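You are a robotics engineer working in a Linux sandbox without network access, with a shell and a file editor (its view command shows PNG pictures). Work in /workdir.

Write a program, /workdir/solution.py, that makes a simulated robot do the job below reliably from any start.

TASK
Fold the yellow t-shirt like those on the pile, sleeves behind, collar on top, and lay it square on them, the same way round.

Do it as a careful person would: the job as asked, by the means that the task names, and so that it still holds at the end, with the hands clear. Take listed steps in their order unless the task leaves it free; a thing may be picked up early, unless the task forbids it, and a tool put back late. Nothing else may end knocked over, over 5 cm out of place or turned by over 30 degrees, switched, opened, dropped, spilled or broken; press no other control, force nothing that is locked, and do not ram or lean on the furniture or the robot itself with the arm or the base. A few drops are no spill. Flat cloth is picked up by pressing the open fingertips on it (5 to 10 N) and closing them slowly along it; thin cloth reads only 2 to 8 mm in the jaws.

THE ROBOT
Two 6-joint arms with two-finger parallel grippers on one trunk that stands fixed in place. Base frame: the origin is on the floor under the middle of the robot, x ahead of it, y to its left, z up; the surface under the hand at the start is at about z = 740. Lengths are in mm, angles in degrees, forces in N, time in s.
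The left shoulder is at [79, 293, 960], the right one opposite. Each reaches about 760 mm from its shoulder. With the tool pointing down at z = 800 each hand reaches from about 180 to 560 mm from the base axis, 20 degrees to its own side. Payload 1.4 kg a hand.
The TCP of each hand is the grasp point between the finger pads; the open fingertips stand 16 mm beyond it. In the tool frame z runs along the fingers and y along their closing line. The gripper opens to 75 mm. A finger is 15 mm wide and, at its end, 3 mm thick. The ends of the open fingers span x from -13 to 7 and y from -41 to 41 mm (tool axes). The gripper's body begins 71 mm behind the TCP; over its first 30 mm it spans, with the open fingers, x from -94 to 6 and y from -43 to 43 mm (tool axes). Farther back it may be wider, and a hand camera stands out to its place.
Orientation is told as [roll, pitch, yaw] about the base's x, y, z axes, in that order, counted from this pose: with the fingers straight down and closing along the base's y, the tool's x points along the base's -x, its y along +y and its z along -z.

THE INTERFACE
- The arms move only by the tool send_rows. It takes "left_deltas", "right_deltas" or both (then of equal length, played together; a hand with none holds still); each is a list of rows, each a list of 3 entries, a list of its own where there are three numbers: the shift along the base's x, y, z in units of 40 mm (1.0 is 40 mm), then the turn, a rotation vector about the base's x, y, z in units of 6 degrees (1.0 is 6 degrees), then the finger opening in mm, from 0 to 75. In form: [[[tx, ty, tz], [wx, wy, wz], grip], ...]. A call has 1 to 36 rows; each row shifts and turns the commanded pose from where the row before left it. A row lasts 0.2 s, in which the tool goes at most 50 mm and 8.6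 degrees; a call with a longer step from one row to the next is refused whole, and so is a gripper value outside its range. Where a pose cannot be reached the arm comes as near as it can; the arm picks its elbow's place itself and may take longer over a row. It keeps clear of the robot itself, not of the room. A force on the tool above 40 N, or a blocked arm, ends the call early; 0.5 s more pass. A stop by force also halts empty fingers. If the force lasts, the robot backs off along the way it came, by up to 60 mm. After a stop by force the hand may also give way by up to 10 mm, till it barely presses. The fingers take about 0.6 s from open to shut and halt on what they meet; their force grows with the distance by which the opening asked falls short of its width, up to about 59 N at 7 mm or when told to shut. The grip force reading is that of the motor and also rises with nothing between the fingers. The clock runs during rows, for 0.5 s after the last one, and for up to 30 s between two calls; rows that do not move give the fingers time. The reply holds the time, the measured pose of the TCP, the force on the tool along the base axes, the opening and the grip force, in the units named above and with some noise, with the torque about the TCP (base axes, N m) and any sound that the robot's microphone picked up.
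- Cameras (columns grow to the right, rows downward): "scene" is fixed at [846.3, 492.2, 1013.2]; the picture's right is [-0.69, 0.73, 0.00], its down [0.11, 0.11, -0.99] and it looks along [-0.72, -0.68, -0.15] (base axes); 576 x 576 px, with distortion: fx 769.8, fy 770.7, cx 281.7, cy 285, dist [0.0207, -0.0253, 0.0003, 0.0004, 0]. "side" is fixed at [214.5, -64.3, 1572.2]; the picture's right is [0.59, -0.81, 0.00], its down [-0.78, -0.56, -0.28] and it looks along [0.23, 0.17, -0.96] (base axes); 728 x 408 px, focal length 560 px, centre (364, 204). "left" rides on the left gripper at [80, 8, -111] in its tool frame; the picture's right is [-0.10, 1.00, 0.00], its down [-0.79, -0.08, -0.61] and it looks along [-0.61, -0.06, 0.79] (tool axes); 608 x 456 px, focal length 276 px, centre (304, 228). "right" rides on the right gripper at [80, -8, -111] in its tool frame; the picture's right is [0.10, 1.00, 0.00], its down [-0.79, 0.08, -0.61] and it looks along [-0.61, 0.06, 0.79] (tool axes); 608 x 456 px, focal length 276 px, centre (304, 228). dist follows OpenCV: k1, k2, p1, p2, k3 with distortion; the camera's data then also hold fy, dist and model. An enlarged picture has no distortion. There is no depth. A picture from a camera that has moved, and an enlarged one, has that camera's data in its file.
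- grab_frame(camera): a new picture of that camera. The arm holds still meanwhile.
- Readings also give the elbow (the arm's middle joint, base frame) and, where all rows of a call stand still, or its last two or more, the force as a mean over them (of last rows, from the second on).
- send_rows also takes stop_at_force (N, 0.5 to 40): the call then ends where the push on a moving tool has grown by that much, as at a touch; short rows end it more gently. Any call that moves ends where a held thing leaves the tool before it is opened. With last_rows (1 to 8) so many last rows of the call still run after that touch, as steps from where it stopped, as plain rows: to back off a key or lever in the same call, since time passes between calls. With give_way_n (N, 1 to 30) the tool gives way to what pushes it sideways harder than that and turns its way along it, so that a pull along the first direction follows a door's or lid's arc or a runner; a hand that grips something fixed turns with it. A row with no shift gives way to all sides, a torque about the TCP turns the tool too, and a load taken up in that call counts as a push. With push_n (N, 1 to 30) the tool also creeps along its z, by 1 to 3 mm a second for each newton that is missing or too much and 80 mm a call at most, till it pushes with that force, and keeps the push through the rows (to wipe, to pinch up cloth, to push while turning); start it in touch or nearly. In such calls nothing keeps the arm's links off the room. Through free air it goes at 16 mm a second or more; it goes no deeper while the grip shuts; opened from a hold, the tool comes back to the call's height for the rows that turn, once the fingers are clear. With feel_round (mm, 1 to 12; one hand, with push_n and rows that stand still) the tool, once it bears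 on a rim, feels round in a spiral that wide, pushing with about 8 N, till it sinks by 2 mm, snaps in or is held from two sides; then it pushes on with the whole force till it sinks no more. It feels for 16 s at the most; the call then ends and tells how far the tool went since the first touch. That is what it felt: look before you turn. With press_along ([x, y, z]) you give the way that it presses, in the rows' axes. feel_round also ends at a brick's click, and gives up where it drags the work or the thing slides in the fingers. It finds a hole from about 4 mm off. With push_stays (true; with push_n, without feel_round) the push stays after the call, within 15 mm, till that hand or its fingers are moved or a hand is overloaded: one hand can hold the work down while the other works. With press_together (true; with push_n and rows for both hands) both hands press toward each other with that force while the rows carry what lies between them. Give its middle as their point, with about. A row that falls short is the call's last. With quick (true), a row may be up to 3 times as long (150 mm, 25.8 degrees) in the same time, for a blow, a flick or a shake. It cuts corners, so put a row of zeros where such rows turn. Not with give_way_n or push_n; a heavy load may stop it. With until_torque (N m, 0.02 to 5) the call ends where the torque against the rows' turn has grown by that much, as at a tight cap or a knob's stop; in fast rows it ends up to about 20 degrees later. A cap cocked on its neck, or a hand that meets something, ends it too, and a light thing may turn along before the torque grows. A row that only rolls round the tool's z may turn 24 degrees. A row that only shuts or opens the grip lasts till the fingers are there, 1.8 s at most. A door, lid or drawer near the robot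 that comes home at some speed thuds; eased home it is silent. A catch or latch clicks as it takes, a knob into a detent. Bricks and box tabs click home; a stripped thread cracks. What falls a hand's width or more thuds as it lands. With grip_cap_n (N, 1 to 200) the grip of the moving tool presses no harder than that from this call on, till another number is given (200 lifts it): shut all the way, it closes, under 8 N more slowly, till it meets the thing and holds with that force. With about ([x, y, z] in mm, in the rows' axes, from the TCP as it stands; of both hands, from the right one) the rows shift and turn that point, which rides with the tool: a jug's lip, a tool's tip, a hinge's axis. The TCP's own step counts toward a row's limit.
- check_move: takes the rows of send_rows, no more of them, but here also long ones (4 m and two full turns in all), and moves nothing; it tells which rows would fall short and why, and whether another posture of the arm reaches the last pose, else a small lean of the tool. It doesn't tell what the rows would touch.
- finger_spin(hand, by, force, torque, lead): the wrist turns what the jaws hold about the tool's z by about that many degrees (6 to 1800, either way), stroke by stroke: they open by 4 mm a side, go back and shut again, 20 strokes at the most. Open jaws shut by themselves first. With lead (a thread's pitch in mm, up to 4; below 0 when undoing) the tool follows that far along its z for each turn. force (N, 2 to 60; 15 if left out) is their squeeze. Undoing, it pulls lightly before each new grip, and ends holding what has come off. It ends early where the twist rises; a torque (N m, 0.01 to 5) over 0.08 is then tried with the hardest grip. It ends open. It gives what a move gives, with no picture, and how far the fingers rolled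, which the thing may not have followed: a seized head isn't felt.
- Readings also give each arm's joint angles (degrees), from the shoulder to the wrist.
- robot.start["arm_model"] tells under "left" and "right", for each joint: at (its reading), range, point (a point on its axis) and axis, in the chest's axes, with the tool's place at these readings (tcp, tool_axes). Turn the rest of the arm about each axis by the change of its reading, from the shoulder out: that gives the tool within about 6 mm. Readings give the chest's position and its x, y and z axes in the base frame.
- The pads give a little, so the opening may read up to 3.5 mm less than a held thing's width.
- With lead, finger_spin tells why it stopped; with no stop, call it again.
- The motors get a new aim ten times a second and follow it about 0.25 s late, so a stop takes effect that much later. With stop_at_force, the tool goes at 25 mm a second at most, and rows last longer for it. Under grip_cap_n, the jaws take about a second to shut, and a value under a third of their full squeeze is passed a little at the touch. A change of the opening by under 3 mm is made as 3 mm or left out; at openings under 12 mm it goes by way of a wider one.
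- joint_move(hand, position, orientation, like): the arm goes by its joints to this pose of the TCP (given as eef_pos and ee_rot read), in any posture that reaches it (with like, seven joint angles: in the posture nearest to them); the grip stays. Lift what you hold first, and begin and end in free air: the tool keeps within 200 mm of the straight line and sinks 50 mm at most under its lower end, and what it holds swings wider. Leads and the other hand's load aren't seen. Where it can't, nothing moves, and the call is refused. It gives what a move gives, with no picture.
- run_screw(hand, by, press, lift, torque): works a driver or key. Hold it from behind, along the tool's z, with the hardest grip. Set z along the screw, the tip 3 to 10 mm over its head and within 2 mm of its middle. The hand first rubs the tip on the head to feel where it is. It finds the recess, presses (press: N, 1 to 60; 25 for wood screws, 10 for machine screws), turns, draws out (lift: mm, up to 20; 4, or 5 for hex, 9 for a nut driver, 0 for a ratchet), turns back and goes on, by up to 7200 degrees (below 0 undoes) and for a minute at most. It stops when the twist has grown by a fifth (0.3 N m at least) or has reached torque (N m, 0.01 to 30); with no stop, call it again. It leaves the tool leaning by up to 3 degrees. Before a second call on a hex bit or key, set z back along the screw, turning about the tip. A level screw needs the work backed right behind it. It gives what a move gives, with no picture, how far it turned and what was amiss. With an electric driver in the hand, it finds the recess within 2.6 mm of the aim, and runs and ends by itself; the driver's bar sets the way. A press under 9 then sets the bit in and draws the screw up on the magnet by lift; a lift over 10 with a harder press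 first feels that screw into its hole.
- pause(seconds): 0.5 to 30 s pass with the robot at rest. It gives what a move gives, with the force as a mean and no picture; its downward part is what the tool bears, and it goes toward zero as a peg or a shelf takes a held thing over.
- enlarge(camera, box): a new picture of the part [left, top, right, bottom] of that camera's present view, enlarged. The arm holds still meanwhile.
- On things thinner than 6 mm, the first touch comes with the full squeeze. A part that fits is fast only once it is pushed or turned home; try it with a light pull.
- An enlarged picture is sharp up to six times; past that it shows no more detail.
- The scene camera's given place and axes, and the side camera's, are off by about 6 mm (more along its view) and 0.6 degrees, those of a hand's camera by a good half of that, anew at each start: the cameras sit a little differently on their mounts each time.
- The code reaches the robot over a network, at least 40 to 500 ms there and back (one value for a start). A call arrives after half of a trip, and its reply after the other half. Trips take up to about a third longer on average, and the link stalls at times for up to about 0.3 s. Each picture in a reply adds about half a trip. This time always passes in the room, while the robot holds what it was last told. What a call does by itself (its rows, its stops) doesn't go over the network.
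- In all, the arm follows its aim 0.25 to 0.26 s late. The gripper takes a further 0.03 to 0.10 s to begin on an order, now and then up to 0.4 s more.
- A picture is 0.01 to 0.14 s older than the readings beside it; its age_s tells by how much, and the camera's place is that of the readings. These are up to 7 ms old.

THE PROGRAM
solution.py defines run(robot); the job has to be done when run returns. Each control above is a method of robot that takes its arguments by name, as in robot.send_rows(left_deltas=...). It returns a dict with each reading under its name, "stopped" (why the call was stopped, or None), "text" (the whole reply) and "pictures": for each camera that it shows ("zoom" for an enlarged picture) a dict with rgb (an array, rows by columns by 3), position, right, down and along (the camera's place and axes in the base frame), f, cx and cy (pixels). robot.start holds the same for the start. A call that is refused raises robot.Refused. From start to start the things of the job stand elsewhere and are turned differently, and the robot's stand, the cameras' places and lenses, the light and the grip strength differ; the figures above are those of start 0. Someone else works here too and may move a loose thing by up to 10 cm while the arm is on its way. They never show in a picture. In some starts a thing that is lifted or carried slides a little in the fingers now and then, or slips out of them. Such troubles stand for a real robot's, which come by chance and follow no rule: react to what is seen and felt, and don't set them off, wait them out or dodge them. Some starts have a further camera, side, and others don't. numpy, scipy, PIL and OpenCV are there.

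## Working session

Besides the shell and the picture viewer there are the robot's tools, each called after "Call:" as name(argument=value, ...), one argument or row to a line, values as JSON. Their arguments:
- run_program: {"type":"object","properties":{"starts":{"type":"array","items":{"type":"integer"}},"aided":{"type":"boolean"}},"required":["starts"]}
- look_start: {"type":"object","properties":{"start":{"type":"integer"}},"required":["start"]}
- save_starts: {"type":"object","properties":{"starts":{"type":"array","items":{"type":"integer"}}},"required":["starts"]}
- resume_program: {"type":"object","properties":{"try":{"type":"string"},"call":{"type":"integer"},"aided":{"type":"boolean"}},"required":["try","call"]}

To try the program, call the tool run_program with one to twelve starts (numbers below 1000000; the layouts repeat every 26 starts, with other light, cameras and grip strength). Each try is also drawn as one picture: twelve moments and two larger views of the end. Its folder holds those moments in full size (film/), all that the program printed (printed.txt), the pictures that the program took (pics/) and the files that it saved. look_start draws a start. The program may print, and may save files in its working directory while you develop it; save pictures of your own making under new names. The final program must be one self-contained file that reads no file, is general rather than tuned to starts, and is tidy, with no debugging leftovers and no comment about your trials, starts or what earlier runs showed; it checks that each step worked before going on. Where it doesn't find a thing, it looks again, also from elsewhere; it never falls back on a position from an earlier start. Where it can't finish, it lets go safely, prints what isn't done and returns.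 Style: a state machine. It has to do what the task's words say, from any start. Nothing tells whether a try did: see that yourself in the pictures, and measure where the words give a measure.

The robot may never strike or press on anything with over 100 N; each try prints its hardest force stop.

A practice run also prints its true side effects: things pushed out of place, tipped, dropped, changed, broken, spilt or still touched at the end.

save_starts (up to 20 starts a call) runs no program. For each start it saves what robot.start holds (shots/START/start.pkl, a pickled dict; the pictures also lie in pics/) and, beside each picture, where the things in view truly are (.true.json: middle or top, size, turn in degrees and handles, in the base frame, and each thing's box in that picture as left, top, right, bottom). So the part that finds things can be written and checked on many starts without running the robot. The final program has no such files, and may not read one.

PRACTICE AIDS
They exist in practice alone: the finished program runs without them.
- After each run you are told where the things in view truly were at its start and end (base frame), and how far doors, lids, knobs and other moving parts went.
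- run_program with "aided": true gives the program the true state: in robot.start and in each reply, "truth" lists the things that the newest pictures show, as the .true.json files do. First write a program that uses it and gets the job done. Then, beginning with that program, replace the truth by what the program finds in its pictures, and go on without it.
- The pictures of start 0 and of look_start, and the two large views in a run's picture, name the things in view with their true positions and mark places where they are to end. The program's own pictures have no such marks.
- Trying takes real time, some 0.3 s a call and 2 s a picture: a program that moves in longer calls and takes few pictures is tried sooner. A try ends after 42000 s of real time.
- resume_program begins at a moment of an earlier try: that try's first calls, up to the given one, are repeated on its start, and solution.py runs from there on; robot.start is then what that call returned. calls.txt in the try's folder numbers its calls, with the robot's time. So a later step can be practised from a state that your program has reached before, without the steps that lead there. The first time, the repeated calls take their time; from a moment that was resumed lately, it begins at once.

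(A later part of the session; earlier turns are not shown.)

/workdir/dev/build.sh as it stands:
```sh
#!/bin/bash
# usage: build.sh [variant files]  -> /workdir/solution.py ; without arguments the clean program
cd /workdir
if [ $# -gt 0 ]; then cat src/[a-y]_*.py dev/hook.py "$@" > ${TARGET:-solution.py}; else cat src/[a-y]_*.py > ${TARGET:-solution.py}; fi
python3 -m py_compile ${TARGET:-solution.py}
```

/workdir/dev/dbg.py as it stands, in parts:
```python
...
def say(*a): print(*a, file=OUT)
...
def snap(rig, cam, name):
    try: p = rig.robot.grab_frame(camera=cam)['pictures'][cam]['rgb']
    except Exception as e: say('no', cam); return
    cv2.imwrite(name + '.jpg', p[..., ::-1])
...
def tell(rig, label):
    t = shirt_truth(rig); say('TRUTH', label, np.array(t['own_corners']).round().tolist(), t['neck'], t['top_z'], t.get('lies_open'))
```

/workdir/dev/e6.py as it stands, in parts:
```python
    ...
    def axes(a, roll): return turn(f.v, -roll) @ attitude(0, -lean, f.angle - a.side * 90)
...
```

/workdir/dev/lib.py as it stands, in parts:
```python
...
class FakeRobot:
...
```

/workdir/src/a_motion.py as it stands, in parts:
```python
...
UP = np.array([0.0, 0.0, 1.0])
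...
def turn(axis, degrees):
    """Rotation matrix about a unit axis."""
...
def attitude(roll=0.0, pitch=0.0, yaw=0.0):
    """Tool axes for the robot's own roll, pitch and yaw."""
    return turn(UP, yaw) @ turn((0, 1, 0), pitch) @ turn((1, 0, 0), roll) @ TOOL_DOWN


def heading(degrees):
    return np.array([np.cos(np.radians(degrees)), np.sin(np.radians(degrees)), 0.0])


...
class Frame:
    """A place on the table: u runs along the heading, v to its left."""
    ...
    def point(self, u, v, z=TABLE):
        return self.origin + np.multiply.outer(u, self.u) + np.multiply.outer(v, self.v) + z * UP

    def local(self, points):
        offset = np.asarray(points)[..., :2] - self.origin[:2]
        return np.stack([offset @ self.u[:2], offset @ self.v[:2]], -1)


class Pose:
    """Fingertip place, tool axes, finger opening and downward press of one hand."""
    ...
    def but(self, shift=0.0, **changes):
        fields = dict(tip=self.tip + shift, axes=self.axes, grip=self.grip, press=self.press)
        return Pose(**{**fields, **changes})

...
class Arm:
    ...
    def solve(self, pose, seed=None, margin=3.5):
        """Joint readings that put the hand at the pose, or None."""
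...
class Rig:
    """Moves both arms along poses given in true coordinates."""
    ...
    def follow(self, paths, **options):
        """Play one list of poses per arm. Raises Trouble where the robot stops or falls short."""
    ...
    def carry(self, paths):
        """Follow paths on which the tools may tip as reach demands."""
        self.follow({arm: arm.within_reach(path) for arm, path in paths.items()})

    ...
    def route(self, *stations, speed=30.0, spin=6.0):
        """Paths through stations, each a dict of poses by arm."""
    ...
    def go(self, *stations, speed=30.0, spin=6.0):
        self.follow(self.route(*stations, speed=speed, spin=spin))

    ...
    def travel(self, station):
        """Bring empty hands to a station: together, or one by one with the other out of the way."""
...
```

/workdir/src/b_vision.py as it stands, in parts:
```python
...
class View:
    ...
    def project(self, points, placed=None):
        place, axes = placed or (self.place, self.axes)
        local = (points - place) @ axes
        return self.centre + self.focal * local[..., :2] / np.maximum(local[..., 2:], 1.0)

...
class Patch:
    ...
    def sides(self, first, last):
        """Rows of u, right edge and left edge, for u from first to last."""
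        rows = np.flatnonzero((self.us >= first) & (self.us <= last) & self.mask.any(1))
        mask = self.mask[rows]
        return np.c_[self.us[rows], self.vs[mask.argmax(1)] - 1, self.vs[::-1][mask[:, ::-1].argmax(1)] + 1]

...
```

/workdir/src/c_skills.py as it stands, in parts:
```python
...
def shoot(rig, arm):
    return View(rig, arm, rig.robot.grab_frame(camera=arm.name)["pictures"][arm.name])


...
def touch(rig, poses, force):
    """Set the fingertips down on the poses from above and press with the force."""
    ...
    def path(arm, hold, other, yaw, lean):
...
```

```bash
cd /workdir && cat dev/hook.py; echo ------; cat dev/v2.py; echo -----; cat dev/sheet.py; echo ----; cat dev/show.py; echo ----; cat dev/dry.py; echo ----; cat dev/lib.py; ls runs/023_start965 runs/024_start1581; nproc; free -g; df -h /workdir
```

```text
# ---- development harness
import os, pickle, time, traceback
START = int(os.path.basename(os.getcwd()).split('start')[1].split('_')[0]) if 'start' in os.path.basename(os.getcwd()) else 0
OUT = open('out.txt', 'w', buffering=1)
np.set_printoptions(linewidth=200, formatter={'float': lambda v: '%.1f' % v})
def say(*a): print(*a, file=OUT)
RESUME = None; STOP = None; TRACE = (); SNAPS = {}
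class Halt(BaseException): pass
class Spy:
    def __init__(s, robot): s.r = robot; s.start = robot.start; s.n = 0; s.truth = {}; s.clock = 0; s.note(robot.start); s.state = ''; s.k = 0
    def note(s, r):
        for t in r.get('truth') or []:
            if 'own_corners' in t: s.truth['shirt'] = t
            elif 'folded' in t['name'] and t['centre'][2] > 785: s.truth['pile'] = t
    def tell(s, label):
        t = s.truth.get('shirt')
        if t: say('TRUTH', label, dict(c=np.array(t['own_corners']).round().astype(int).tolist(), neck=t['neck'], top=t['top_z'], centre=t.get('centre'), size=t.get('size'), pile=[s.truth.get('pile', {}).get(k) for k in ('centre', 'yaw')]))
    def snap(s, cam, name):
        try: p = s.grab_frame(camera=cam)['pictures'][cam]['rgb']
        except Exception: return
        cv2.imwrite('s_%03d_%s.jpg' % (s.n, name), p[..., ::-1])
    def zoom(s, rig, arm, name):
        x, y = s.box; p = s.enlarge(camera=arm.name, box=[x - 90, y - 70, x + 90, y + 70])['pictures']['zoom']['rgb']
        cv2.imwrite('s_%03d_%s.jpg' % (s.n, name), p[::-1, ::-1, ::-1])
    def __getattr__(s, name):
        f = getattr(s.r, name)
        if name == 'Refused': return f
        def call(**k):
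            r = f(**k); s.n += 1; s.note(r)
            if name in ('send_rows', 'joint_move', 'pause'):
                s.clock = r['clock']
                say('  #%d %s t=%.1f' % (s.n, name[:5], r['clock']), *['%s %s %s g%.1f F%s' % (h[0], np.array(r[h + '_eef_pos']), np.array(r[h + '_ee_rot']), r[h + '_finger_gap'], np.array(r[h + '_ft_force'])) for h in ('left', 'right') if h + '_deltas' in k or k.get('hand') == h], r['stopped'] or '', [r[x] for x in r if 'reach' in x] or '')
            if name == 'check_move' and 'every row is in reach' not in r['text']: say('  #%d check' % s.n, r['text'][:260].replace('\n', ' '))
            return r
        return call
def freeze(o):
    if isinstance(o, Arm): return ('arm', o.name)
    if isinstance(o, (Frame, Pose, Folded, Patch, View)): return ('obj', type(o).__name__, {k: freeze(v) for k, v in o.__dict__.items() if k != 'yellow'})
    if isinstance(o, list): return [freeze(x) for x in o]
    return o
def thaw(o, rig):
    if isinstance(o, tuple) and len(o) and isinstance(o[0], str):
        if o[0] == 'arm': return getattr(rig, o[1])
        if o[0] == 'obj':
            c = globals()[o[1]]; x = c.__new__(c); x.__dict__.update({k: thaw(v, rig) for k, v in o[2].items()})
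            if o[1] == 'View': x.yellow = yellowness(x.rgb)
            return x
    if isinstance(o, list): return [thaw(x, rig) for x in o]
    return o
def keep(name, V):
    pickle.dump([(v.arm.name, v.q, v.arm.errors, v.rgb, v.focal, v.centre, v.mount_place, v.mount_axes, v.clear.astype(np.uint8)) for v in V], open('v_%s.pkl' % name, 'wb'))
def brief(p): return None if p is None else '%s %.1f L %.0f W %.0f neck %.0f like %.1f' % (p.middle()[:2], p.frame.angle, p.length, p.width, p.neck, p.likeness)
def after(name, call):
    f = globals()[name]
    def g(*a, **k):
        r = f(*a, **k); call(r, *a, **k); return r
    globals()[name] = g
def looked(V, rig, *a):
    s = rig.robot; s.k += 1; keep('%02d_%s' % (s.k, s.state), V); s.tell('%02d_%s' % (s.k, s.state))
after('look', looked)
after('fit_shirt', lambda r, *a: say('FIT', r[0].origin[:2], '%.1f share %.2f' % (r[0].angle, r[2])))
after('pinch', lambda r, rig, g: say('PINCH', [(a.name, a.gap) for a in g]))
after('scoop', lambda r, rig, arm, *a: (say('SCOOP', arm.gap, arm.goal.tip), rig.robot.snap(arm.name, 'scoop')))
_draw = draw_onto
def drawing(rig, arm, package, pile, top):
    if 'lay_on' in TRACE:
        o = rig.other(arm); m = pile.middle(); tip = np.array([np.clip(m[0] - 60, 260, 380), max(m[1] + 430, 70), 935])
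        rig.travel({o: Pose(tip, attitude(0, -28, bearing(m - tip)), 0)})
        x, y = shoot(rig, o).project(np.r_[m[:2], top + 45]); rig.robot.box = int(np.clip(x, 90, 518)), int(np.clip(y, 70, 386))
    _draw(rig, arm, package, pile, top); say('NOTE shift, held, along', np.array(draw_onto.note))
draw_onto = drawing
_follow = Rig.follow
def follow(rig, paths, **k):
    s = rig.robot
    if s.state == 'lay_on' and 'lay_on' in TRACE and any(a.holds() for a in paths) and type(s.r).__name__ != 'Dry':
        (a, path), = paths.items(); n = len(path); cuts = [0] + ([int(n * f) for f in (.33, .58, .8)] if n > 12 else [3]) + [n]
        for i, j in zip(cuts, cuts[1:]):
            _follow(rig, {a: path[i:j]}, **k); s.zoom(rig, rig.other(a), 'obs'); s.snap(a.name, 'own'); s.tell('trace')
        return
    _follow(rig, paths, **k)
    if s.state in TRACE and s.state != 'lay_on' and any(a.gap > 0.6 and a.goal.grip in (0, 24, 30) for a in paths): s.snap('scene', s.state); s.tell('trace')
Rig.follow = follow
def watched(name):
    f = getattr(Job, name)
    def state(job):
        s = job.rig.robot; s.state = name; say('STATE', name, 'call', s.n, 't %.0f' % s.clock)
        data = dict(state=name, k=s.k, job={k: freeze(v) for k, v in job.__dict__.items() if k not in ('rig', 'views')}, views=freeze(job.views) if name == 'fold_side' and len(job.sides) == 1 else [],
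                    arms={a.name: {k: freeze(v) for k, v in a.__dict__.items()} for a in job.rig.arms})
        pickle.dump(data, open('st_%03d_%s.pkl' % (s.n, name), 'wb'))
        if STOP and STOP(job, name): raise Halt()
        try: r = f(job)
        except Exception as e: say('TROUBLE', name, repr(e)); say(traceback.format_exc()[-900:]); raise
        if name in ('find_pile', 'check_pile'): say('PILE', brief(job.pile), job.top)
        if name in ('check_strip',) or r is not None and r.__name__ == 'draw_in': say('STRIP', brief(job.strip), job.strip.patch.sides(10, 420)[::25, 1:].T.astype(int).tolist())
        if name == 'check_package': say('PACKAGE', brief(job.package))
        if name == 'inspect': say('OVERHANG', job.overhang)
        if name == 'find_shirt': say('ERRORS', job.rig.left.errors, job.rig.right.errors)
        return r
    state.__name__ = name; setattr(Job, name, state)
for _n in [k for k, v in vars(Job).items() if callable(v) and k not in ('__init__', 'run', 'second_look', 'measure_pile', 'fold_lines', 'stage') and v.__code__.co_argcount == 1]: watched(_n)
def variant(k): pass
def run(robot):
    spy = Spy(robot); variant(START // 26); job = None
    if RESUME and type(robot).__name__ != 'Dry':
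        import glob
        folder, call = RESUME(robot.start); path = sorted(glob.glob('/workdir/runs/%s/st_%03d_*.pkl' % (folder, call)), key=os.path.getmtime)[0]; data = pickle.load(open(path, 'rb'))
        spy.start = {**pickle.load(open('/workdir/shots/%d/start.pkl' % (START % 26), 'rb')), **robot.start}; spy.n = call; spy.k = data['k']
        job = Job(spy)
        for a in job.rig.arms: a.__dict__.update({k: thaw(v, job.rig) for k, v in data['arms'][a.name].items()}); a.read(robot.start)
        job.__dict__.update({k: thaw(v, job.rig) for k, v in data['job'].items()}); job.views = thaw(data['views'], job.rig)
        job.visits[data['state']] -= 1; job.find_shirt = getattr(job, data['state'])
    try: (job or Job(spy)).run()
    except Halt: pass
    except Exception as e: say(traceback.format_exc()); print('CRASH', repr(e)[:150])
------
TRACE = ('lay_on',)
def variant(k):
    k %= 12
    DRAG.update(path=[((0, 95), (80, 80)), ((0, 120), (55, 100)), ((5, 145), (40, 115), (90, 65)), ((0, 165), (25, 130), (80, 75))][k % 4], press=(1.5, 0.7, 3)[k % 3], hang=(0, 20)[k in (6, 7, 11)])
    FOLD.update(haste=(1.0, 1.6)[k // 2 % 2])
    say(FOLD, COLLAR, TWIRL, DRAG)
-----
"""contact sheet: sheet.py RUN kind[,kind] [starts...] ; one column per start, one row per picked look"""
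import sys,re,ast; sys.path.insert(0,'/workdir/dev')
from lib import *
exec(open('/workdir/dev/relief.py').read())
def truths(d):
    out={}
    for l in open(d+'/out.txt'):
        if l.startswith('TRUTH') and not l.startswith('TRUTH trace'): out[l.split()[1]]=ast.literal_eval(l[l.index('{'):])
    return out
def top(V,f,span,z,cell=1.25,power=12,one=None):
    us=np.arange(span[0][1],span[0][0],-cell); vs=np.arange(span[1][1],span[1][0],-cell)
    P=f.point(*np.meshgrid(us,vs,indexing='ij'),z); im=0; tot=0
    for v in (V if one is None else [V[one]]):
        px,o=v.project(P),P-v.place
        w=(sample(v.clear,px)>.99)*(o@v.axes[:,2]>30)*(o[...,2]**2/(o**2).sum(-1))**power
        im=im+w[...,None]*sample(v.rgb,px); tot=tot+w
    return np.ascontiguousarray((im/np.maximum(tot,1e-30)[...,None]).astype(np.uint8)[...,::-1])
def label(im,t): cv2.putText(im,t,(3,14),0,0.5,(0,0,255),1,cv2.LINE_AA); return im
def grid(rows):
    h=[max(i.shape[0] for i in r) for r in rows]; W=max(sum(i.shape[1]+2 for i in r) for r in rows); out=np.zeros((sum(h)+2*len(h),W,3),np.uint8); y=0
    for r,hh in zip(rows,h):
        x=0
        for i in r: out[y:y+i.shape[0],x:x+i.shape[1]]=i; x+=i.shape[1]+2
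        y+=hh+2
    return out
def dirs(run,starts=()): return sorted([d for d in glob.glob('/workdir/runs/%s_*'%run) if not starts or d.split('start')[1] in starts],key=lambda d:int(d.split('start')[1]))
def looks(d,kind): return sorted(glob.glob(d+'/v_??_%s.pkl'%kind))
if __name__=='__main__':
    rows=[]
    for spec in sys.argv[2].split(','):
        kind,i=spec.split(':'); row=[]
        for d in dirs(sys.argv[1],sys.argv[3:]):
            L=looks(d,kind)
            try: p=L[int(i)]
            except IndexError: continue
            rig,V=load_views(p); n=d.split('start')[1]
            if kind in('check_side','check_strip','check_flat'):
                x0=250 if kind!='check_strip' else 205
                t=truths(d).get(os.path.basename(p)[2:-4]); y=t['neck'][1] if t else 10
                im=top(V,Frame(x0,y/2+5,0),((0,500),(-135,135)),748,1.9)
            else:
                t=truths(d)[os.path.basename(p)[2:-4]]; c=np.array(t['centre'] if kind!='inspect' else t['pile'][0]); z=765 if kind!='inspect' else 825
                a=0 if kind!='inspect' else t['pile'][1]+90
                im=top(V,Frame(*c[:2],a),((-150,150),(-140,140)),z,1.6)
            row.append(label(im,n+' '+os.path.basename(p)[2:4]))
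        rows.append(row)
    cv2.imwrite('/workdir/dev/v.jpg',grid(rows),[cv2.IMWRITE_JPEG_QUALITY,88])
----
import sys,glob,cv2,os
sys.path.insert(0,'/workdir/dev')
from mont import mont
out,cols,scale=sys.argv[1],int(sys.argv[2]),float(sys.argv[3])
ims=[];os.path.exists(out) and os.remove(out)
for f in [f for f in sys.argv[4:] if os.path.exists(f)]:
    im=cv2.imread(f)
    cv2.putText(im,os.path.basename(f)[:-4],(6,24),0,0.8,(0,0,255),2)
    ims.append(im)
cv2.imwrite(out,mont(ims,cols,scale),[cv2.IMWRITE_JPEG_QUALITY,88])
----
"""kinematic dry run of solution.py with rendered flat shapes"""
import sys,os,pickle,json,numpy as np,cv2,time
n=int(sys.argv[1]);d='/tmp/dry/000_start%d'%n;os.system('rm -rf '+d);os.makedirs(d,exist_ok=True);os.chdir(d)
SRC=os.environ.get('TARGET','/workdir/solution.py')
G={};exec(compile(open(SRC).read(),SRC,'exec'),G);globals().update({k:v for k,v in G.items() if k[0]!='_' and k not in('n','d')})
def folded_shape(L,W=180): return np.array([(0,-W/2),(0,W/2),(L-19,W/2),(L-8,62),(L+3,52),(L-6,38),(L-12,0),(L-6,-38),(L+3,-52),(L-8,-62),(L-19,-W/2)])
class Dry:
    class Refused(Exception): pass
    def __init__(s,n):
        s.start=pickle.load(open('/workdir/shots/%d/start.pkl'%(n%26),'rb'));s.A={h:Arm(h,s.start) for h in('left','right')};s.t=0
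        T=[];import glob
        for f in sorted(glob.glob('/workdir/shots/%d/pics/*.true.json'%(n%26))):
            j=json.load(open(f));T+=j if isinstance(j,list) else j.get('things',[])
        s.cmd={h:list(a.chain(a.q)[:2]) for h,a in s.A.items()};s.mount={}
        for h,a in s.A.items():
            p=s.start['pictures'][h];tcp,tool=s.cmd[h];s.mount[h]=(tool.T@(np.array(p['position'])-tcp),tool.T@np.array([p['right'],p['down'],p['along']]).T,p)
        t=[t for t in T if 'own_corners' in t][0];c=np.array(t['own_corners']);h=(c[0]+c[1])/2
        s.f=Frame(h[0],h[1],bearing(np.array(t['neck'])-h));s.shape=outline(PATTERN);s.z=743;s.mark=False
        x,y,a=pickle.load(open('/workdir/dev/piles.pkl','rb')).get(n%26,(420,-520,-80));s.q=Frame(*(np.array([x,y,0])-110*heading(a+90))[:2],a+90);s.pinched=0
    def reply(s):
        r=dict(clock=s.t,stopped=None,text='')
        for h,a in s.A.items():
            q=np.insert(a.q,2,0);tcp,tool=a.chain(a.q)[:2]
            r.update({h+'_joint angles':q,h+'_finger_gap':max(a.gap,7*s.pinched),h+'_ft_force':[0,0,0],h+'_eef_pos':tcp,h+'_ee_rot':Rotation.from_matrix(tool@TOOL_DOWN.T).as_euler('xyz',degrees=True),h+'_gripper_force':0})
        return r
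    def send_rows(s,**k):
        for h,a in s.A.items():
            rows=k.get(h+'_deltas') or []
            assert len(rows)<=36
            for t,w,g in rows:
                assert np.linalg.norm(t)*40<=50 and np.linalg.norm(w)*6<=8.6
                s.cmd[h]=[s.cmd[h][0]+40*np.array(t),from_rotvec(6*np.array(w))@s.cmd[h][1]];a.gap=g
                tip=s.cmd[h][0]+s.cmd[h][1]@TIP;tip[2]=max(tip[2],743+max(0,abs(s.cmd[h][1][2,1])*g/2-3))
                q=a.solve(Pose(tip,s.cmd[h][1],0),margin=0)
                if q is not None:a.q=q
        s.t+=.5+.2*max(len(v) for x,v in k.items() if 'deltas' in x)
        return s.reply()
    def joint_move(s,hand,like,**k):
        a=s.A[hand];a.q=np.array(like)[JOINTS];s.cmd[hand]=list(a.chain(a.q)[:2]);return s.reply()
    def check_move(s,**k): return dict(text='every row is in reach')
    def pause(s,seconds): return s.reply()
    def grab_frame(s,camera):
        if camera not in s.A: raise s.Refused()
        a=s.A[camera];tcp,tool=a.chain(a.q)[:2];mp,ma,p=s.mount[camera];P=tcp+tool@mp;X=tool@ma
        r,c=np.indices((456,608));rays=np.stack([(c+.5-p['cx'])/p['f'],(r+.5-p['cy'])/p['f'],np.ones(r.shape)],-1)@X.T
        rgb=np.full((456,608,3),120.);disc=np.array([101+27*np.cos(np.arange(24)*.262),27*np.sin(np.arange(24)*.262)]).T
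        Y,B=(200,170,60),(90,90,200);layers=[(s.z,s.f,s.shape,Y),(797,s.q,folded_shape(218),Y),(802,s.q,disc,B)]+[(s.z+10,s.f,disc,B)]*s.mark
        for z,f,shape,col in sorted(layers,key=lambda l:l[0]):
            pts=P+rays*(z-P[2])/np.minimum(rays[...,2:],-1e-3);m=np.zeros((1200,1800),np.uint8)
            cv2.fillPoly(m,[np.round(f.point(*shape.T)[:,1::-1]+(900,0)).astype(np.int32)],255)
            y=cv2.remap(m,(pts[...,1]+900).astype(np.float32),pts[...,0].astype(np.float32),1)[...,None]/255
            rgb=y*col+(1-y)*rgb
        return dict(pictures={camera:dict(p,rgb=rgb.astype(np.uint8),position=P,right=X[:,0],down=X[:,1],along=X[:,2])})
R=Dry(n)
def then(name,call):
    f=G[name]
    def g(*a,**k):
        R.pinched=name in('fold_side','fold_collar','draw_onto');r=f(*a,**k);R.pinched=0;call(*a,**k);return r
    G[name]=g
def slid(rig,start,end,*a): R.f=end
def side(rig,f,s,*a):
    R.shape=R.shape.copy();m=R.shape[:,1]*s>90;R.shape[m,1]=s*90;R.shape[m&(R.shape[:,0]>400),0]=425
    if np.abs(R.shape[:,1]).max()<91:R.shape=folded_shape(440)
def collar(*a): R.f=Frame(*R.f.point(207,0)[:2],R.f.angle+180);R.shape=folded_shape(220);R.z=752;R.mark=True
def shoved(rig,arm,a,b,spin,*x): h=R.f.angle+spin*.97;R.f=Frame(*(R.f.point(110,0)+b-a-110*heading(h))[:2],h)
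def drawn(*a): R.f=Frame(*R.q.point(0,18)[:2],R.q.angle);R.z=812
for k,v in dict(slide=slid,fold_side=side,fold_collar=collar,shove=shoved,draw_onto=drawn).items():then(k,v)
t=time.time();G['run'](R);print('dry',n,'sim %.0f s, real %.0f s'%(R.t,time.time()-t))
----
import glob,pickle,sys,os
src=''.join(open(f).read() for f in sorted(glob.glob('/workdir/src/[a-y]_*.py')))
exec(compile(src,'src','exec'))
class FakeRobot:
    def __init__(s,st): s.start=st
def truth_frame(t):
    c=np.array(t['own_corners']);h=(c[0]+c[1])/2
    return Frame(h[0],h[1],bearing(np.array(t['neck'])-h))
np.set_printoptions(linewidth=200,formatter={'float':lambda v:'%6.1f'%v})
def load_views(path, start=None):
    n=int(path.split('_start')[1].split('/')[0]); st=pickle.load(open('/workdir/shots/%d/start.pkl'%(n%26),'rb'))
    rig=Rig(FakeRobot(st)); V=[]
    for name,q,err,rgb,f,c,mp,ma,clear in pickle.load(open(path,'rb')):
        v=View.__new__(View); v.arm=getattr(rig,name); v.arm.errors=err; v.q=q; v.rgb=rgb; v.focal=f; v.centre=c; v.mount_place=mp; v.mount_axes=ma
        v.clear=clear.astype(np.float32); v.yellow=yellowness(rgb); v.locate(); V.append(v)
    return rig,V
runs/023_start965:
calls.txt
film.png
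out.txt
printed.txt
s_063_fold_side.jpg
s_065_fold_side.jpg
s_075_fold_side.jpg
s_077_fold_side.jpg
s_079_fold_side.jpg
s_097_fold_side.jpg
s_099_fold_side.jpg
s_108_fold_side.jpg
s_110_fold_side.jpg
s_112_fold_side.jpg
s_146_fold_collar.jpg
s_151_fold_collar.jpg
s_153_fold_collar.jpg
s_212_scoop.jpg
solution.py
st_000_find_shirt.pkl
st_020_find_pile.pkl
st_036_centre_shirt.pkl
st_045_check_flat.pkl
st_053_centre_shirt.pkl
st_053_fold_side.pkl
st_079_check_side.pkl
st_112_check_side.pkl
st_120_draw_in.pkl
st_129_check_strip.pkl
st_137_fold_collar.pkl
st_153_check_package.pkl
st_167_line_up.pkl
st_177_check_package.pkl
st_189_check_pile.pkl
st_189_line_up.pkl
st_201_lay_on.pkl
st_214_inspect.pkl
st_234_inspect.pkl
st_254_inspect.pkl
st_266_finish.pkl
v_02_find_pile.pkl
v_07_check_package.pkl
v_08_check_package.pkl
v_09_check_pile.pkl
v_10_inspect.pkl
v_11_inspect.pkl
v_12_inspect.pkl

runs/024_start1581:
calls.txt
film.png
out.txt
printed.txt
s_228_scoop.jpg
s_230_obs.jpg
s_231_own.jpg
s_233_obs.jpg
s_234_own.jpg
s_236_obs.jpg
s_237_own.jpg
s_239_obs.jpg
s_240_own.jpg
s_242_obs.jpg
s_243_own.jpg
s_245_obs.jpg
s_246_own.jpg
solution.py
st_000_find_shirt.pkl
st_020_find_pile.pkl
st_048_centre_shirt.pkl
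st_058_check_flat.pkl
st_066_centre_shirt.pkl
st_066_fold_side.pkl
st_089_check_side.pkl
st_119_check_side.pkl
st_127_draw_in.pkl
st_136_check_strip.pkl
st_144_fold_collar.pkl
st_160_check_strip.pkl
st_168_check_package.pkl
st_182_line_up.pkl
st_190_check_package.pkl
st_202_check_pile.pkl
st_202_line_up.pkl
st_214_lay_on.pkl
st_246_inspect.pkl
st_260_finish.pkl
v_03_find_pile.pkl
v_09_check_package.pkl
2
               total        used        free      shared  buff/cache   available
Mem:               3           0           3           0           0           3
Swap:              0           0           0
Filesystem      Size  Used Avail Use% Mounted on
/dev/vda        252G  3.7G   78G   5% /
```

View /workdir/runs/023_start965/film.png

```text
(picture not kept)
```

```bash
cd /workdir && diff dev/src_old3/c_skills.py src/c_skills.py; diff dev/src_old3/d_job.py src/d_job.py; grep -v '^  #' runs/023_start965/out.txt | cut -c1-260 | tail -32; sed -n '/STATE lay_on/,/STATE inspect/p' runs/023_start965/out.txt | cut -c1-200
```

```text
59,62c59,63
<             sleeve_roll=0, sleeve_end=(16, 24), sleeve_wipe=35)
< COLLAR = dict(wide=70, round=25, end=26, roll=15, wipe=25, spare=0)
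< TWIRL = dict(force=3.0, lag=0.06, play=4.0, back=0)
< DRAG = dict(lean=45, under=20, high=95, drop=15, low=16, beyond=18, at=0.47, early=0.45)
---
>             sleeve_roll=0, sleeve_end=(16, 24), sleeve_wipe=38, haste=1.0)
> COLLAR = dict(wide=70, round=60, end=26, roll=8, wipe=25, spare=0)
> TWIRL = dict(force=3.0, play=4.5)
> DRAG = dict(lean=45, under=20, press=1.5, low=22, beyond=0, at=0.47, early=0.45, away=0.4, hang=0,
>             path=((0, 120), (70, 100)))
139,144c140,142
<     turned = spin * (1 + TWIRL["lag"]) + np.clip(spin, -TWIRL["play"], TWIRL["play"])
<     back = np.clip(spin / 6, -TWIRL["back"], TWIRL["back"])
<     shares = np.r_[0, ease(count)]
<     yaw = (first + last - turned - back) / 2 if abs(spin) > 30 else last - turned
<     yaws = np.r_[yaw + shares * (turned + back), yaw + turned + back * (1 - ease(3))]
<     tips = [np.r_[(start + t * (end - start))[:2], z] for t in np.r_[shares, 1, 1, 1]]
---
>     turned, shares = spin + np.clip(spin, -TWIRL["play"], TWIRL["play"]), np.r_[0, ease(count)]
>     yaws = ((first + last - turned) / 2 if abs(spin) > 30 else last - turned) + shares * turned
>     tips = [np.r_[(start + t * (end - start))[:2], z] for t in shares]
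146c144
<     rig.travel({arm: arm.within_reach([path[0].but(70 * UP)])[0]})
---
>     rig.travel({arm: path[0].but(70 * UP)})
208,209c206
<     above = arm.within_reach([pose.but(55 * UP, grip=0)])[0]
<     other = rig.other(arm)
---
>     above, other = pose.but(55 * UP, grip=0), rig.other(arm)
221,222c218,221
< def flap_path(arm, frame, side, line, yaw, rolls, height):
<     """The arc on which a hand lays the cloth that it holds over a line, given as a distance from the middle."""
---
> def flap_path(arm, frame, side, line, yaw, rolls, height, haste):
>     """The arc on which a hand lays the cloth that it holds over a line, given as a distance from the middle.
> 
>     With haste above 1 the hand turns to its last yaw early, which keeps it farther from the other hand."""
230c229
<     axes = arm.leans(tips, first + shares * wrap(frame.angle - side * yaw - first))
---
>     axes = arm.leans(tips, first + np.minimum(haste * shares, 1) * wrap(frame.angle - side * yaw - first))
238c237
<     paths = {}
---
>     flaps, wipes = {}, {across: FOLD["hem_wipe"], beside: FOLD["sleeve_wipe"]}
242c241
<         paths[across] = flap_path(across, found, side, lines[0], 10, (25, FOLD["hem_roll"]), FOLD["hem_end"] - 3)
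---
>         flaps[across] = found, side, lines[0], 10, (25, FOLD["hem_roll"]), FOLD["hem_end"] - 3
245,246c244,250
<         paths[beside] = flap_path(beside, found, side, lines[1], 30, (0, FOLD["sleeve_roll"]), FOLD["sleeve_end"][layer])
<     carry_over(rig, paths, -side * frame.v, {across: FOLD["hem_wipe"], beside: FOLD["sleeve_wipe"]})
---
>         flaps[beside] = found, side, lines[1], 30, (0, FOLD["sleeve_roll"]), FOLD["sleeve_end"][layer]
>     for haste in FOLD["haste"] * np.array([1, 1.6, 2.6]):
>         paths = {arm: flap_path(arm, *flap, haste) for arm, flap in flaps.items()}
>         if rig.allows({arm: [pose.but((arm is across) * 8 * frame.u) for pose in path] for arm, path in paths.items()}):
>             break
>     carry_over(rig, paths, -side * frame.v, wipes)
>     rig.carry(rig.route({arm: arm.goal.but(arm.side * 70 * frame.v + 20 * UP) for arm in paths}))
257c261
<     rig.travel({arm: arm.within_reach([pose.but(45 * UP)])[0] for arm, (pose, _) in grips.items()})
---
>     rig.travel({arm: pose.but(45 * UP) for arm, (pose, _) in grips.items()})
260c264
<     for roll in range(COLLAR["roll"], -1, -5):
---
>     for roll in range(COLLAR["roll"], -21, -7):
276,279c280,282
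< def scoop(rig, arm, edge, inward):
<     """Slip one finger under the edge of a folded shirt and shut the jaws on all its layers."""
<     way, opening = heading(inward), 55
<     out = bearing(edge - arm.points[0])
---
> def beside_edge(arm, edge, inward, opening):
>     """Leaning, open jaws whose lower finger stands on the table just outside an edge."""
>     way, out = heading(inward), bearing(edge - arm.points[0])
283c286
<         pose = Pose(edge - 12 * way + 2 * UP + tilt @ way * opening / 2, axes, opening)
---
>         pose = Pose(edge - 14 * way + 2 * UP + tilt @ way * opening / 2, axes, opening)
286c289,293
<     rig.travel({arm: pose.but(70 * UP)})
---
>     return pose
> 
> 
> def scoop(rig, arm, pose, way):
>     """Slip the lower finger along the table under the edge of a folded shirt and shut the jaws on all its layers."""
288,291c295,296
<     clear = arm.pose().tip[2] + 2.5 - arm.goal.tip[2]
<     rig.follow({arm: [arm.goal.but(clear * UP, press=0)] * 2})
<     rig.go({arm: arm.goal.but((12 + DRAG["under"]) * way + 2.5 * UP)}, speed=6)
<     rig.follow({arm: [arm.goal.but(2 * t * UP, grip=(1 - t) * opening) for t in np.arange(1, 7) / 6]})
---
>     rig.follow({arm: [arm.goal.but(t * (14 + DRAG["under"]) * way, press=DRAG["press"]) for t in ease(7)]})
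>     rig.follow({arm: [arm.goal.but(4 * t * UP, grip=(1 - t) * pose.grip, press=0) for t in np.arange(1, 7) / 6]})
299,300c304,310
<     edge = np.median(package.patch.sides(along - 15, along + 15)[:, 2 if side > 0 else 1])
<     scoop(rig, arm, package.frame.point(along, edge), package.frame.angle - side * 90)
---
>     column, inward = 2 if side > 0 else 1, package.frame.angle - side * 90
>     edge = np.median(package.patch.sides(along - 15, along + 15)[:, column])
>     pose = beside_edge(arm, package.frame.point(along, edge), inward, 55)
>     rig.travel({arm: pose.but(70 * UP, grip=0)})
>     close = Patch([shoot(rig, arm)], package.frame, (along, 0), TABLE + 6, ((-80, 300), (-220, 220)))
>     shift = np.median(close.sides(along - 15, along + 15)[:, column]) - edge
>     scoop(rig, arm, pose, heading(inward))
302,312c312,324
<     along += (pile.length - package.length) / 2
<     end = side * (package.width / 2 - DRAG["under"] + DRAG["beyond"])
< 
<     def station(tip, share):
<         return {arm: Pose(tip, turn(UP, share * spin) @ start.axes, 0)}
<     over = pile.frame.point(along, -side * pile.width / 2, top + DRAG["high"])
<     lifted = np.r_[(start.tip + DRAG["early"] * (over - start.tip))[:2], over[2] - 15]
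<     rig.carry(rig.route(station(lifted, 0.5), station(over, 1),
<                         station(pile.frame.point(along, -side * 10, over[2] - DRAG["drop"]), 1),
<                         station(pile.frame.point(along, end, top + DRAG["low"]), 1), speed=16))
<     away, upper = side * pile.frame.v, closing_line(arm.goal, UP)
---
>     held = abs(package.frame.local(arm.pose().tip)[1])
>     along = package.frame.local(arm.pose().tip)[0] + (pile.length - package.length) / 2
>     draw_onto.note = shift, held, along
> 
>     def station(tip, share, upright=0):
>         return {arm: Pose(tip, turn(pile.frame.u, side * upright) @ turn(UP, share * spin) @ start.axes, 0)}
>     tips = [pile.frame.point(along, side * (across - pile.width / 2), top + height) for across, height in DRAG["path"]]
>     lifted = np.r_[(start.tip + DRAG["early"] * (tips[0] - start.tip))[:2], tips[0][2] - 15]
>     stations = [station(lifted, 0.5, DRAG["hang"])] + [station(tip, 1, DRAG["hang"] * (1 - k / len(tips))) for k, tip in enumerate(tips)]
>     stations.append(station(pile.frame.point(along, side * (held + DRAG["beyond"]), top + DRAG["low"]), 1))
>     rig.carry(rig.route(*stations, speed=16))
>     upper = closing_line(arm.goal, UP - 0.3 * side * pile.frame.v)
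>     back = DRAG["away"] * side * pile.frame.v - arm.goal.axes[:, 2]
314,315c326,327
<     path += [path[-1].but(k * (away + 0.15 * UP)) for k in (8, 18, 30, 45)]
<     rig.carry({arm: path + [path[-1].but(k * UP) for k in (15, 40)]})
---
>     path += [path[-1].but(k * back / np.linalg.norm(back)) for k in (8, 18, 30, 45)]
>     rig.carry({arm: path + [path[-1].but(k * UP) for k in (15, 30)]})
9c9
< SIDES = dict(hem=5, sleeve=9, follow=0.5, draw=45)
---
> SIDES = dict(hem=9, sleeve=14, follow=0.5, draw=45)
68,69c68,70
<             self.views = look(self.rig, *[mirrored(self.rig, (x, y, 1000), yaw) for x, y, yaw in (
<                 (380, 250, 15), (330, 380, 20), (300, 440, 55), (420, 360, 40))])
---
>             self.views = look(self.rig, *[
>                 {arm: vantage(arm, np.array([x, arm.side * y, TABLE + 60]), arm.side * yaw, 330) for arm in self.rig.arms}
>                 for x, y, yaw in ((450, 400, 0), (400, 580, 45), (560, 560, 45))])
159d159
<         self.frame = self.strip.frame
161c161
<             self.middle, self.angle = self.strip.middle(), self.frame.angle + 180
---
>             self.middle, self.angle = self.frame.point(self.pile.length / 2 - 15, 0), self.frame.angle + 180
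162a163
>         self.frame = self.strip.frame
191c192
<         if abs(spin) < 6 * patience and along < 18 * patience and across < 28 * patience:
---
>         if abs(spin) < 9 * patience and along < 25 * patience and across < 28 * patience:
STATE draw_in call 120 t 174
STATE check_strip call 129 t 189
TRUTH 06_check_strip {'c': [[254, -35, 755], [253, 20, 757], [573, -69, 767], [579, 72, 754]], 'neck': [677.0, 6.0, 742.0], 'top': 767.0, 'centre': [475.0, 0.0, 747.0], 'size': None, 'pile': [[382.0, -492.0, 792.0], -72.0]}
STRIP [463.3 -1.0] 1.2 L 439 W 169 neck -1 like 2.1 [[-87, -85, -85, -85, -85, -83, -83, -85, -85], [83, 85, 85, 85, 85, 85, 85, 81, 81]]
STATE fold_collar call 137 t 195
TRUTH trace {'c': [[261, -33, 753], [259, 20, 756], [585, -70, 766], [592, 70, 752]], 'neck': [679.0, 7.0, 744.0], 'top': 766.0, 'centre': [482.0, -1.0, 747.0], 'size': None, 'pile': [[382.0, -492.0, 792.0], -72.0]}
PINCH [('left', 3.1), ('right', 2.4)]
TRUTH trace {'c': [[247, -32, 749], [242, 17, 750], [319, -44, 758], [295, 49, 753]], 'neck': [281.0, -6.0, 767.0], 'top': 778.0, 'centre': [331.0, -4.0, 753.0], 'size': None, 'pile': [[382.0, -492.0, 792.0], -72.0]}
TRUTH trace {'c': [[246, -32, 749], [241, 15, 752], [320, -44, 758], [295, 49, 754]], 'neck': [218.0, -7.0, 742.0], 'top': 774.0, 'centre': [330.0, -4.0, 754.0], 'size': None, 'pile': [[382.0, -492.0, 792.0], -72.0]}
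STATE check_package call 153 t 222
TRUTH 07_check_package {'c': [[246, -32, 749], [241, 15, 752], [320, -44, 758], [295, 49, 754]], 'neck': [218.0, -7.0, 742.0], 'top': 775.0, 'centre': [330.0, -4.0, 754.0], 'size': None, 'pile': [[382.0, -492.0, 792.0], -72.0]}
PACKAGE [318.8 -3.2] -177.7 L 221 W 174 neck -5 like 3.1
STATE line_up call 167 t 241
STATE check_package call 177 t 268
TRUTH 08_check_package {'c': [[375, -177, 750], [392, -223, 753], [299, -183, 757], [342, -268, 754]], 'neck': [406.0, -198.0, 742.0], 'top': 776.0, 'centre': [298.0, -224.0, 753.0], 'size': None, 'pile': [[382.0, -492.0, 792.0], -72.0]}
PACKAGE [304.8 -221.1] 14.9 L 215 W 174 neck -3 like 2.3
STATE line_up call 189 t 282
STATE check_pile call 189 t 282
TRUTH 09_check_pile {'c': [[375, -177, 750], [392, -223, 753], [299, -183, 757], [342, -268, 754]], 'neck': [406.0, -198.0, 742.0], 'top': 776.0, 'centre': [298.0, -224.0, 753.0], 'size': None, 'pile': [[382.0, -492.0, 792.0], -72.0]}
PILE [376.9 -499.4] 18.6 L 212 W 174 neck 3 like 2.1 797.8281667322666
STATE lay_on call 201 t 299
SCOOP 8.2 [311.3 -270.7 764.1]
STATE inspect call 214 t 329
TRUTH 10_inspect {'c': [[457, -450, 811], [469, -511, 808], [383, -463, 816], [425, -558, 823]], 'neck': [485.0, -496.0, 804.0], 'top': 847.0, 'centre': [381.0, -508.0, 817.0], 'size': None, 'pile': [[388.0, -509.0, 792.0], -68.0]}
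OVERHANG [1.0 1.9 20.0 -2.0]
STATE inspect call 234 t 360
TRUTH 11_inspect {'c': [[457, -449, 810], [470, -511, 809], [383, -463, 811], [426, -557, 822]], 'neck': [486.0, -494.0, 804.0], 'top': 844.0, 'centre': [381.0, -507.0, 816.0], 'size': None, 'pile': [[388.0, -509.0, 792.0], -68.0]}
OVERHANG [-1.0 3.8 17.0 0.0]
STATE inspect call 254 t 391
TRUTH 12_inspect {'c': [[457, -449, 811], [470, -511, 809], [383, -462, 811], [425, -556, 821]], 'neck': [487.0, -492.0, 804.0], 'top': 843.0, 'centre': [381.0, -507.0, 816.0], 'size': None, 'pile': [[388.0, -509.0, 792.0], -68.0]}
OVERHANG [-1.0 3.9 16.0 0.0]
STATE finish call 266 t 407
STATE lay_on call 201 t 299
  #203 send_ t=306.0 r [318.8 -313.9 840.2] [41.9 -1.7 17.9] g55.2 F[0.1 -0.2 0.9]  
  #204 send_ t=307.3 r [316.0 -312.6 793.9] [42.9 -1.5 18.4] g55.2 F[0.7 0.0 0.3]  
  #205 send_ t=308.6 r [319.7 -312.9 791.8] [42.2 -2.5 18.6] g55.2 F[-0.7 -0.2 -0.2]  
  #206 send_ t=310.0 r [323.7 -314.7 793.1] [41.9 -3.2 18.5] g55.2 F[-0.6 -0.1 -1.8]  
  #207 send_ t=312.8 r [320.5 -314.1 767.3] [41.9 -3.1 18.5] g55.2 F[-2.3 0.2 3.7]  
  #208 send_ t=313.9 r [321.0 -314.0 767.3] [42.3 -2.5 18.5] g55.2 F[-3.3 1.1 3.5]  
  #209 send_ t=315.2 r [321.7 -314.2 768.6] [42.3 -2.4 18.1] g55.2 F[1.6 -2.0 -0.4]  
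  #210 send_ t=317.4 r [309.2 -283.2 769.5] [42.2 -2.2 18.6] g55.2 F[2.5 -2.4 -1.7]  
  #211 send_ t=319.6 r [317.3 -284.7 772.2] [41.6 -3.3 18.4] g8.2 F[-0.2 -0.6 -2.3]  
SCOOP 8.2 [311.3 -270.7 764.1]
  #213 send_ t=326.5 r [394.6 -579.9 838.8] [16.5 -15.5 25.7] g8.2 F[-2.6 3.9 0.1]  
  #214 send_ t=329.3 r [408.3 -625.5 876.0] [7.1 -18.3 28.6] g29.5 F[4.3 -4.2 0.0]  
STATE inspect call 214 t 329
```

```bash
cd /workdir && cat > dev/t7.py <<'EOF'
import sys; sys.path.insert(0,'/workdir/dev')
from lib import *
st=pickle.load(open('/workdir/shots/0/start.pkl','rb')); rig=Rig(FakeRobot(st)); a=rig.right
print(a.limits.T, a.zero); print(a.points.T, a.tcp)
P=pickle.load(open('/workdir/dev/piles.pkl','rb'))
def rng(f,xs):
    ok=[x for x in xs if f(x)]
    return (ok[0],ok[-1]) if ok else None
for n,(x,y,ang) in sorted(P.items()):
    f=Frame(x,y,ang+90)
    def side(lean,v,z,u=0): return a.solve(Pose(f.point(u,v,z),turn(f.u,-lean)@attitude(0,0,f.angle),0),a.zero,5) is not None
    def collar(lean,u,z): return any(a.solve(Pose(f.point(u,0,z),turn(f.v,lean)@attitude(0,0,f.angle+s),0),a.zero,5) is not None for s in (90,-90))
    L=range(-90,100,5)
    print(n,(round(x),round(y),round(ang+90)),'L end',rng(lambda l:side(l,40,820),L),'L high',rng(lambda l:side(l,-30,920),L),'R end',rng(lambda l:side(l,-65,820),L),'C end',rng(lambda l:collar(l,85,820),L),'C high',rng(lambda l:collar(l,-90,1010),L))
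for y in (100,0,-100,-200):
    f=Frame(330,y,0); print(y,[ (h,rng(lambda l:a.solve(Pose(f.point(0,0,765),turn(heading(h),-l)@attitude(0,0,h),0),a.zero,5) is not None,range(0,100,5))) for h in (-30,0,30,60,90)])
EOF
python3 dev/t7.py
```

```text
[[-148.0  -88.0    2.0  -88.0    2.0 -118.0]
 [ 173.0  118.0  175.0   88.0  178.0  118.0]] [  33.0   18.6   83.5   77.8   89.3   32.3]
[[  59.9   76.7  147.1  358.6  391.9  358.6]
 [-300.1 -289.2 -243.5 -106.3  -84.7 -105.8]
 [ 919.3  960.2 1210.5 1218.1 1144.2 1108.8]] [ 314.0 -104.9  978.0]
0 (456, -316, -9) L end (-70, 35) L high (-35, 25) R end (-50, 60) C end (-75, 5) C high (-80, -5)
1 (297, -368, -9) L end (-70, 70) L high (-40, 65) R end (-55, 80) C end (-55, 25) C high (-55, -15)
2 (540, -360, -3) L end None L high None R end (20, 45) C end (-80, -15) C high (-90, -10)
3 (382, -492, 18) L end (-30, 85) L high (-5, 85) R end (-10, 80) C end (-85, 10) C high (-80, -15)
4 (444, -409, -14) L end (-60, 50) L high (-10, 45) R end (-35, 70) C end (-75, 5) C high (-75, -5)
5 (368, -347, -6) L end (-70, 60) L high (-35, 60) R end (-50, 75) C end (-65, 15) C high (-75, -5)
6 (318, -292, 11) L end (-70, 70) L high (-35, 70) R end (-50, 80) C end (-60, 25) C high (-65, -10)
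7 (344, -413, 15) L end (-45, 85) L high (-15, 85) R end (-25, 80) C end (-75, 25) C high (-80, -5)
8 (367, -401, -13) L end (-65, 60) L high (-30, 65) R end (-45, 80) C end (-65, 15) C high (-75, -5)
9 (415, -348, -17) L end (-75, 40) L high (-50, 35) R end (-60, 60) C end (-70, 10) C high (-80, -5)
10 (399, -400, -5) L end (-55, 65) L high (-20, 70) R end (-35, 80) C end (-70, 10) C high (-80, -5)
11 (384, -370, 9) L end (-50, 75) L high (-15, 85) R end (-30, 80) C end (-70, 15) C high (-85, -5)
12 (357, -496, -11) L end (-45, 80) L high (-10, 80) R end (-25, 80) C end (-75, 15) C high (-85, -5)
13 (371, -384, 0) L end (-55, 70) L high (-20, 75) R end (-35, 85) C end (-70, 15) C high (-80, -5)
14 (519, -360, -7) L end (-40, 20) L high None R end (-10, 55) C end (-80, -10) C high (-90, -10)
15 (388, -470, -1) L end (-40, 80) L high (-5, 80) R end (-20, 85) C end (-75, 10) C high (-90, -5)
16 (421, -392, -31) L end (-85, 30) L high (-65, 20) R end (-70, 50) C end (-75, 10) C high (-85, -5)
17 (433, -355, -22) L end (-80, 35) L high (-60, 20) R end (-65, 55) C end (-75, 10) C high (-80, -5)
18 (435, -304, -16) L end (-80, 30) L high (-60, 20) R end (-65, 55) C end (-75, 10) C high (-85, -5)
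19 (491, -580, 16) L end (0, 85) L high (25, 95) R end (25, 90) C end (-90, -30) C high (-90, -35)
20 (406, -447, 0) L end (-40, 80) L high (-5, 80) R end (-20, 80) C end (-75, 10) C high (-90, -5)
21 (405, -557, -6) L end (-20, 80) L high (10, 90) R end (-5, 85) C end (-80, 5) C high (-90, -10)
23 (507, -489, -28) L end (-35, -25) L high None R end None C end (-85, -15) C high (-90, -10)
24 (475, -348, -11) L end (-65, 35) L high (0, 0) R end (-40, 60) C end (-75, 0) C high (-80, -5)
25 (492, -352, -1) L end (-45, 45) L high (30, 35) R end (-20, 75) C end (-75, 0) C high (-85, -5)
100 [(-30, (0, 5)), (0, (0, 5)), (30, (0, 5)), (60, (0, 30)), (90, (0, 90))]
0 [(-30, (0, 20)), (0, (0, 20)), (30, (0, 35)), (60, (0, 75)), (90, (0, 85))]
-100 [(-30, (0, 30)), (0, (0, 40)), (30, (0, 60)), (60, (0, 85)), (90, (0, 75))]
-200 [(-30, (0, 40)), (0, (0, 55)), (30, (0, 75)), (60, (0, 80)), (90, (0, 60))]
```

```bash
cd /workdir && cat > dev/x1.py <<'EOF'
RESUME = lambda st: ('023_start965', 201)
STOP = lambda job, name: name == 'inspect'
def observe(rig, target, name, tip=None):
    o = rig.left; s = rig.robot
    v = shoot(rig, o); x, y = v.project(np.array(target, float)); h = int(np.clip(276 * 150 / np.linalg.norm(v.place - target), 50, 200))
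    x, y = int(np.clip(x, h * 1.2, 608 - h * 1.2)), int(np.clip(y, h, 456 - h))
    p = s.enlarge(camera='left', box=[int(x - h * 1.2), y - h, int(x + h * 1.2), y + h])['pictures']['zoom']['rgb']
    cv2.imwrite('s_%03d_%s.jpg' % (s.n, name), p[::-1, ::-1, ::-1]); s.tell(name)
def leaning(direction, lean, flip=1): return turn(heading(direction + 90), -lean) @ attitude(0, 0, direction + 90 * flip)
def scoop2(rig, arm, edge, inward, direction, lean, under, opening=60):
    way = heading(direction); axes = leaning(direction, lean); k = 1 / np.cos(np.radians(direction - inward))
    upper = axes[:, 1] * np.sign(axes[2, 1])
    end = edge + under * heading(inward)
    pose = Pose(end - k * (under + 16) * way + 2 * UP + upper * opening / 2, axes, opening)
    rig.travel({arm: pose.but(70 * UP)})
    touch(rig, {arm: pose}, 2); say('touch', arm.pose().tip - pose.tip)
    clear = arm.pose().tip[2] + 2.5 - arm.goal.tip[2]
    rig.follow({arm: [arm.goal.but(clear * UP, press=0)] * 2})
    rig.go({arm: arm.goal.but(k * (under + 16) * way + 1.5 * UP)}, speed=7)
    rig.robot.snap(arm.name, 'under'); rig.robot.tell('under')
    rig.follow({arm: [arm.goal.but(t * (6 * UP - 0.8 * upper * opening / 2), grip=(1 - t) * opening) for t in np.arange(1, 7) / 6]})
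    say('gap', arm.gap)
def draw_onto(rig, arm, package, pile, top):
    s = rig.robot; f = package.frame; along = 0.5 * package.length
    edge = np.median(package.patch.sides(along - 15, along + 15)[:, 2])
    rig.travel({rig.left: Pose((480, 230, 880), attitude(0, -62, -110), 0)})
    scoop2(rig, arm, f.point(along, edge), f.angle - 90, f.angle - 55, 60, 40)
    observe(rig, arm.goal.tip, 'a'); s.snap('right', 'a')
    say('held', f.local(arm.pose().tip))
    g = arm.goal
    rig.carry(rig.route({arm: g.but(70 * UP, axes=turn(f.u, -12) @ g.axes)}, speed=12)); observe(rig, arm.goal.tip, 'b'); s.snap('right', 'b')
    rig.carry(rig.route({arm: g.but(150 * UP + (40, 0, 0), axes=leaning(f.angle - 55, 85))}, speed=12)); observe(rig, arm.goal.tip - 40 * UP, 'c'); s.snap('right', 'c')
    rig.carry(rig.route({arm: Pose((400, -20, 900), leaning(-35, 85), 0)}, speed=12)); observe(rig, arm.goal.tip - 40 * UP, 'd'); s.snap('scene', 'd')
EOF
dev/build.sh dev/x1.py
```

```text
(no output)
```

Call:
resume_program(
  try="023_start965",
  call=201,
  aided=true,
)

```text
start 965: the program ran to its end; ended at 300 s after 0 calls; force stops 0; side effects: none; picture: runs/025_start965/film.png
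truly, at the start (base frame, mm): yellow t-shirt middle [415.0, -22.0, 742.0], its own corners (two of the hem, then the upper outer ends) [[170.0, -168.0, 742.0], [198.0, 164.0, 742.0], [551.0, 220.0, 743.0], [508.0, -283.0, 743.0]], the middle of its top edge [617.0, -38.0, 742.0], 100% lying open; folded yellow t-shirt middle [382.0, -492.0, 792.0], turned -72.0 degrees; folded yellow t-shirt middle [388.0, -497.0, 771.0], turned -71.0 degrees; folded yellow t-shirt middle [391.0, -488.0, 750.0], turned -73.0 degrees
truly, at the end (base frame, mm): yellow t-shirt middle [298.0, -224.0, 753.0], its own corners (two of the hem, then the upper outer ends) [[375.0, -177.0, 750.0], [392.0, -223.0, 753.0], [299.0, -183.0, 757.0], [342.0, -268.0, 754.0]], the middle of its top edge [406.0, -198.0, 742.0], 26% lying open; folded yellow t-shirt middle [382.0, -492.0, 792.0], turned -72.0 degrees; folded yellow t-shirt middle [391.0, -488.0, 750.0], turned -73.0 degrees
CRASH PicklingError("Can't pickle <class '<run_path>.Job'>: import of module '<run_path>' failed")
```

```bash
cd /workdir && sed -i "s/if k not in ('rig', 'views')}/if k not in ('rig', 'views', 'find_shirt')}/" dev/hook.py && dev/build.sh dev/x1.py
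```

```text
(no output)
```

Call:
resume_program(
  try="023_start965",
  call=201,
  aided=true,
)

```text
start 965: the program ran to its end; ended at 389 s after 60 calls; force stops 0; side effects: none; picture: runs/026_start965/film.png
truly, at the start (base frame, mm): yellow t-shirt middle [415.0, -22.0, 742.0], its own corners (two of the hem, then the upper outer ends) [[170.0, -168.0, 742.0], [198.0, 164.0, 742.0], [551.0, 220.0, 743.0], [508.0, -283.0, 743.0]], the middle of its top edge [617.0, -38.0, 742.0], 100% lying open; folded yellow t-shirt middle [382.0, -492.0, 792.0], turned -72.0 degrees; folded yellow t-shirt middle [388.0, -497.0, 771.0], turned -71.0 degrees; folded yellow t-shirt middle [391.0, -488.0, 750.0], turned -73.0 degrees
truly, at the end (base frame, mm): yellow t-shirt middle [298.0, -224.0, 753.0], its own corners (two of the hem, then the upper outer ends) [[375.0, -177.0, 750.0], [392.0, -223.0, 753.0], [299.0, -183.0, 757.0], [342.0, -268.0, 754.0]], the middle of its top edge [406.0, -198.0, 742.0], 26% lying open; folded yellow t-shirt middle [382.0, -492.0, 792.0], turned -72.0 degrees; folded yellow t-shirt middle [388.0, -497.0, 771.0], turned -71.0 degrees; folded yellow t-shirt middle [391.0, -488.0, 750.0], turned -73.0 degrees
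Trouble in lay_on: the left hand does not reach [480.0 230.0 880.0]
Trouble in lay_on: the left hand does not reach [480.0 230.0 880.0]
Trouble in lay_on: the left hand does not reach [480.0 230.0 880.0]
Not done: the folded shirt is not on the pile.
```

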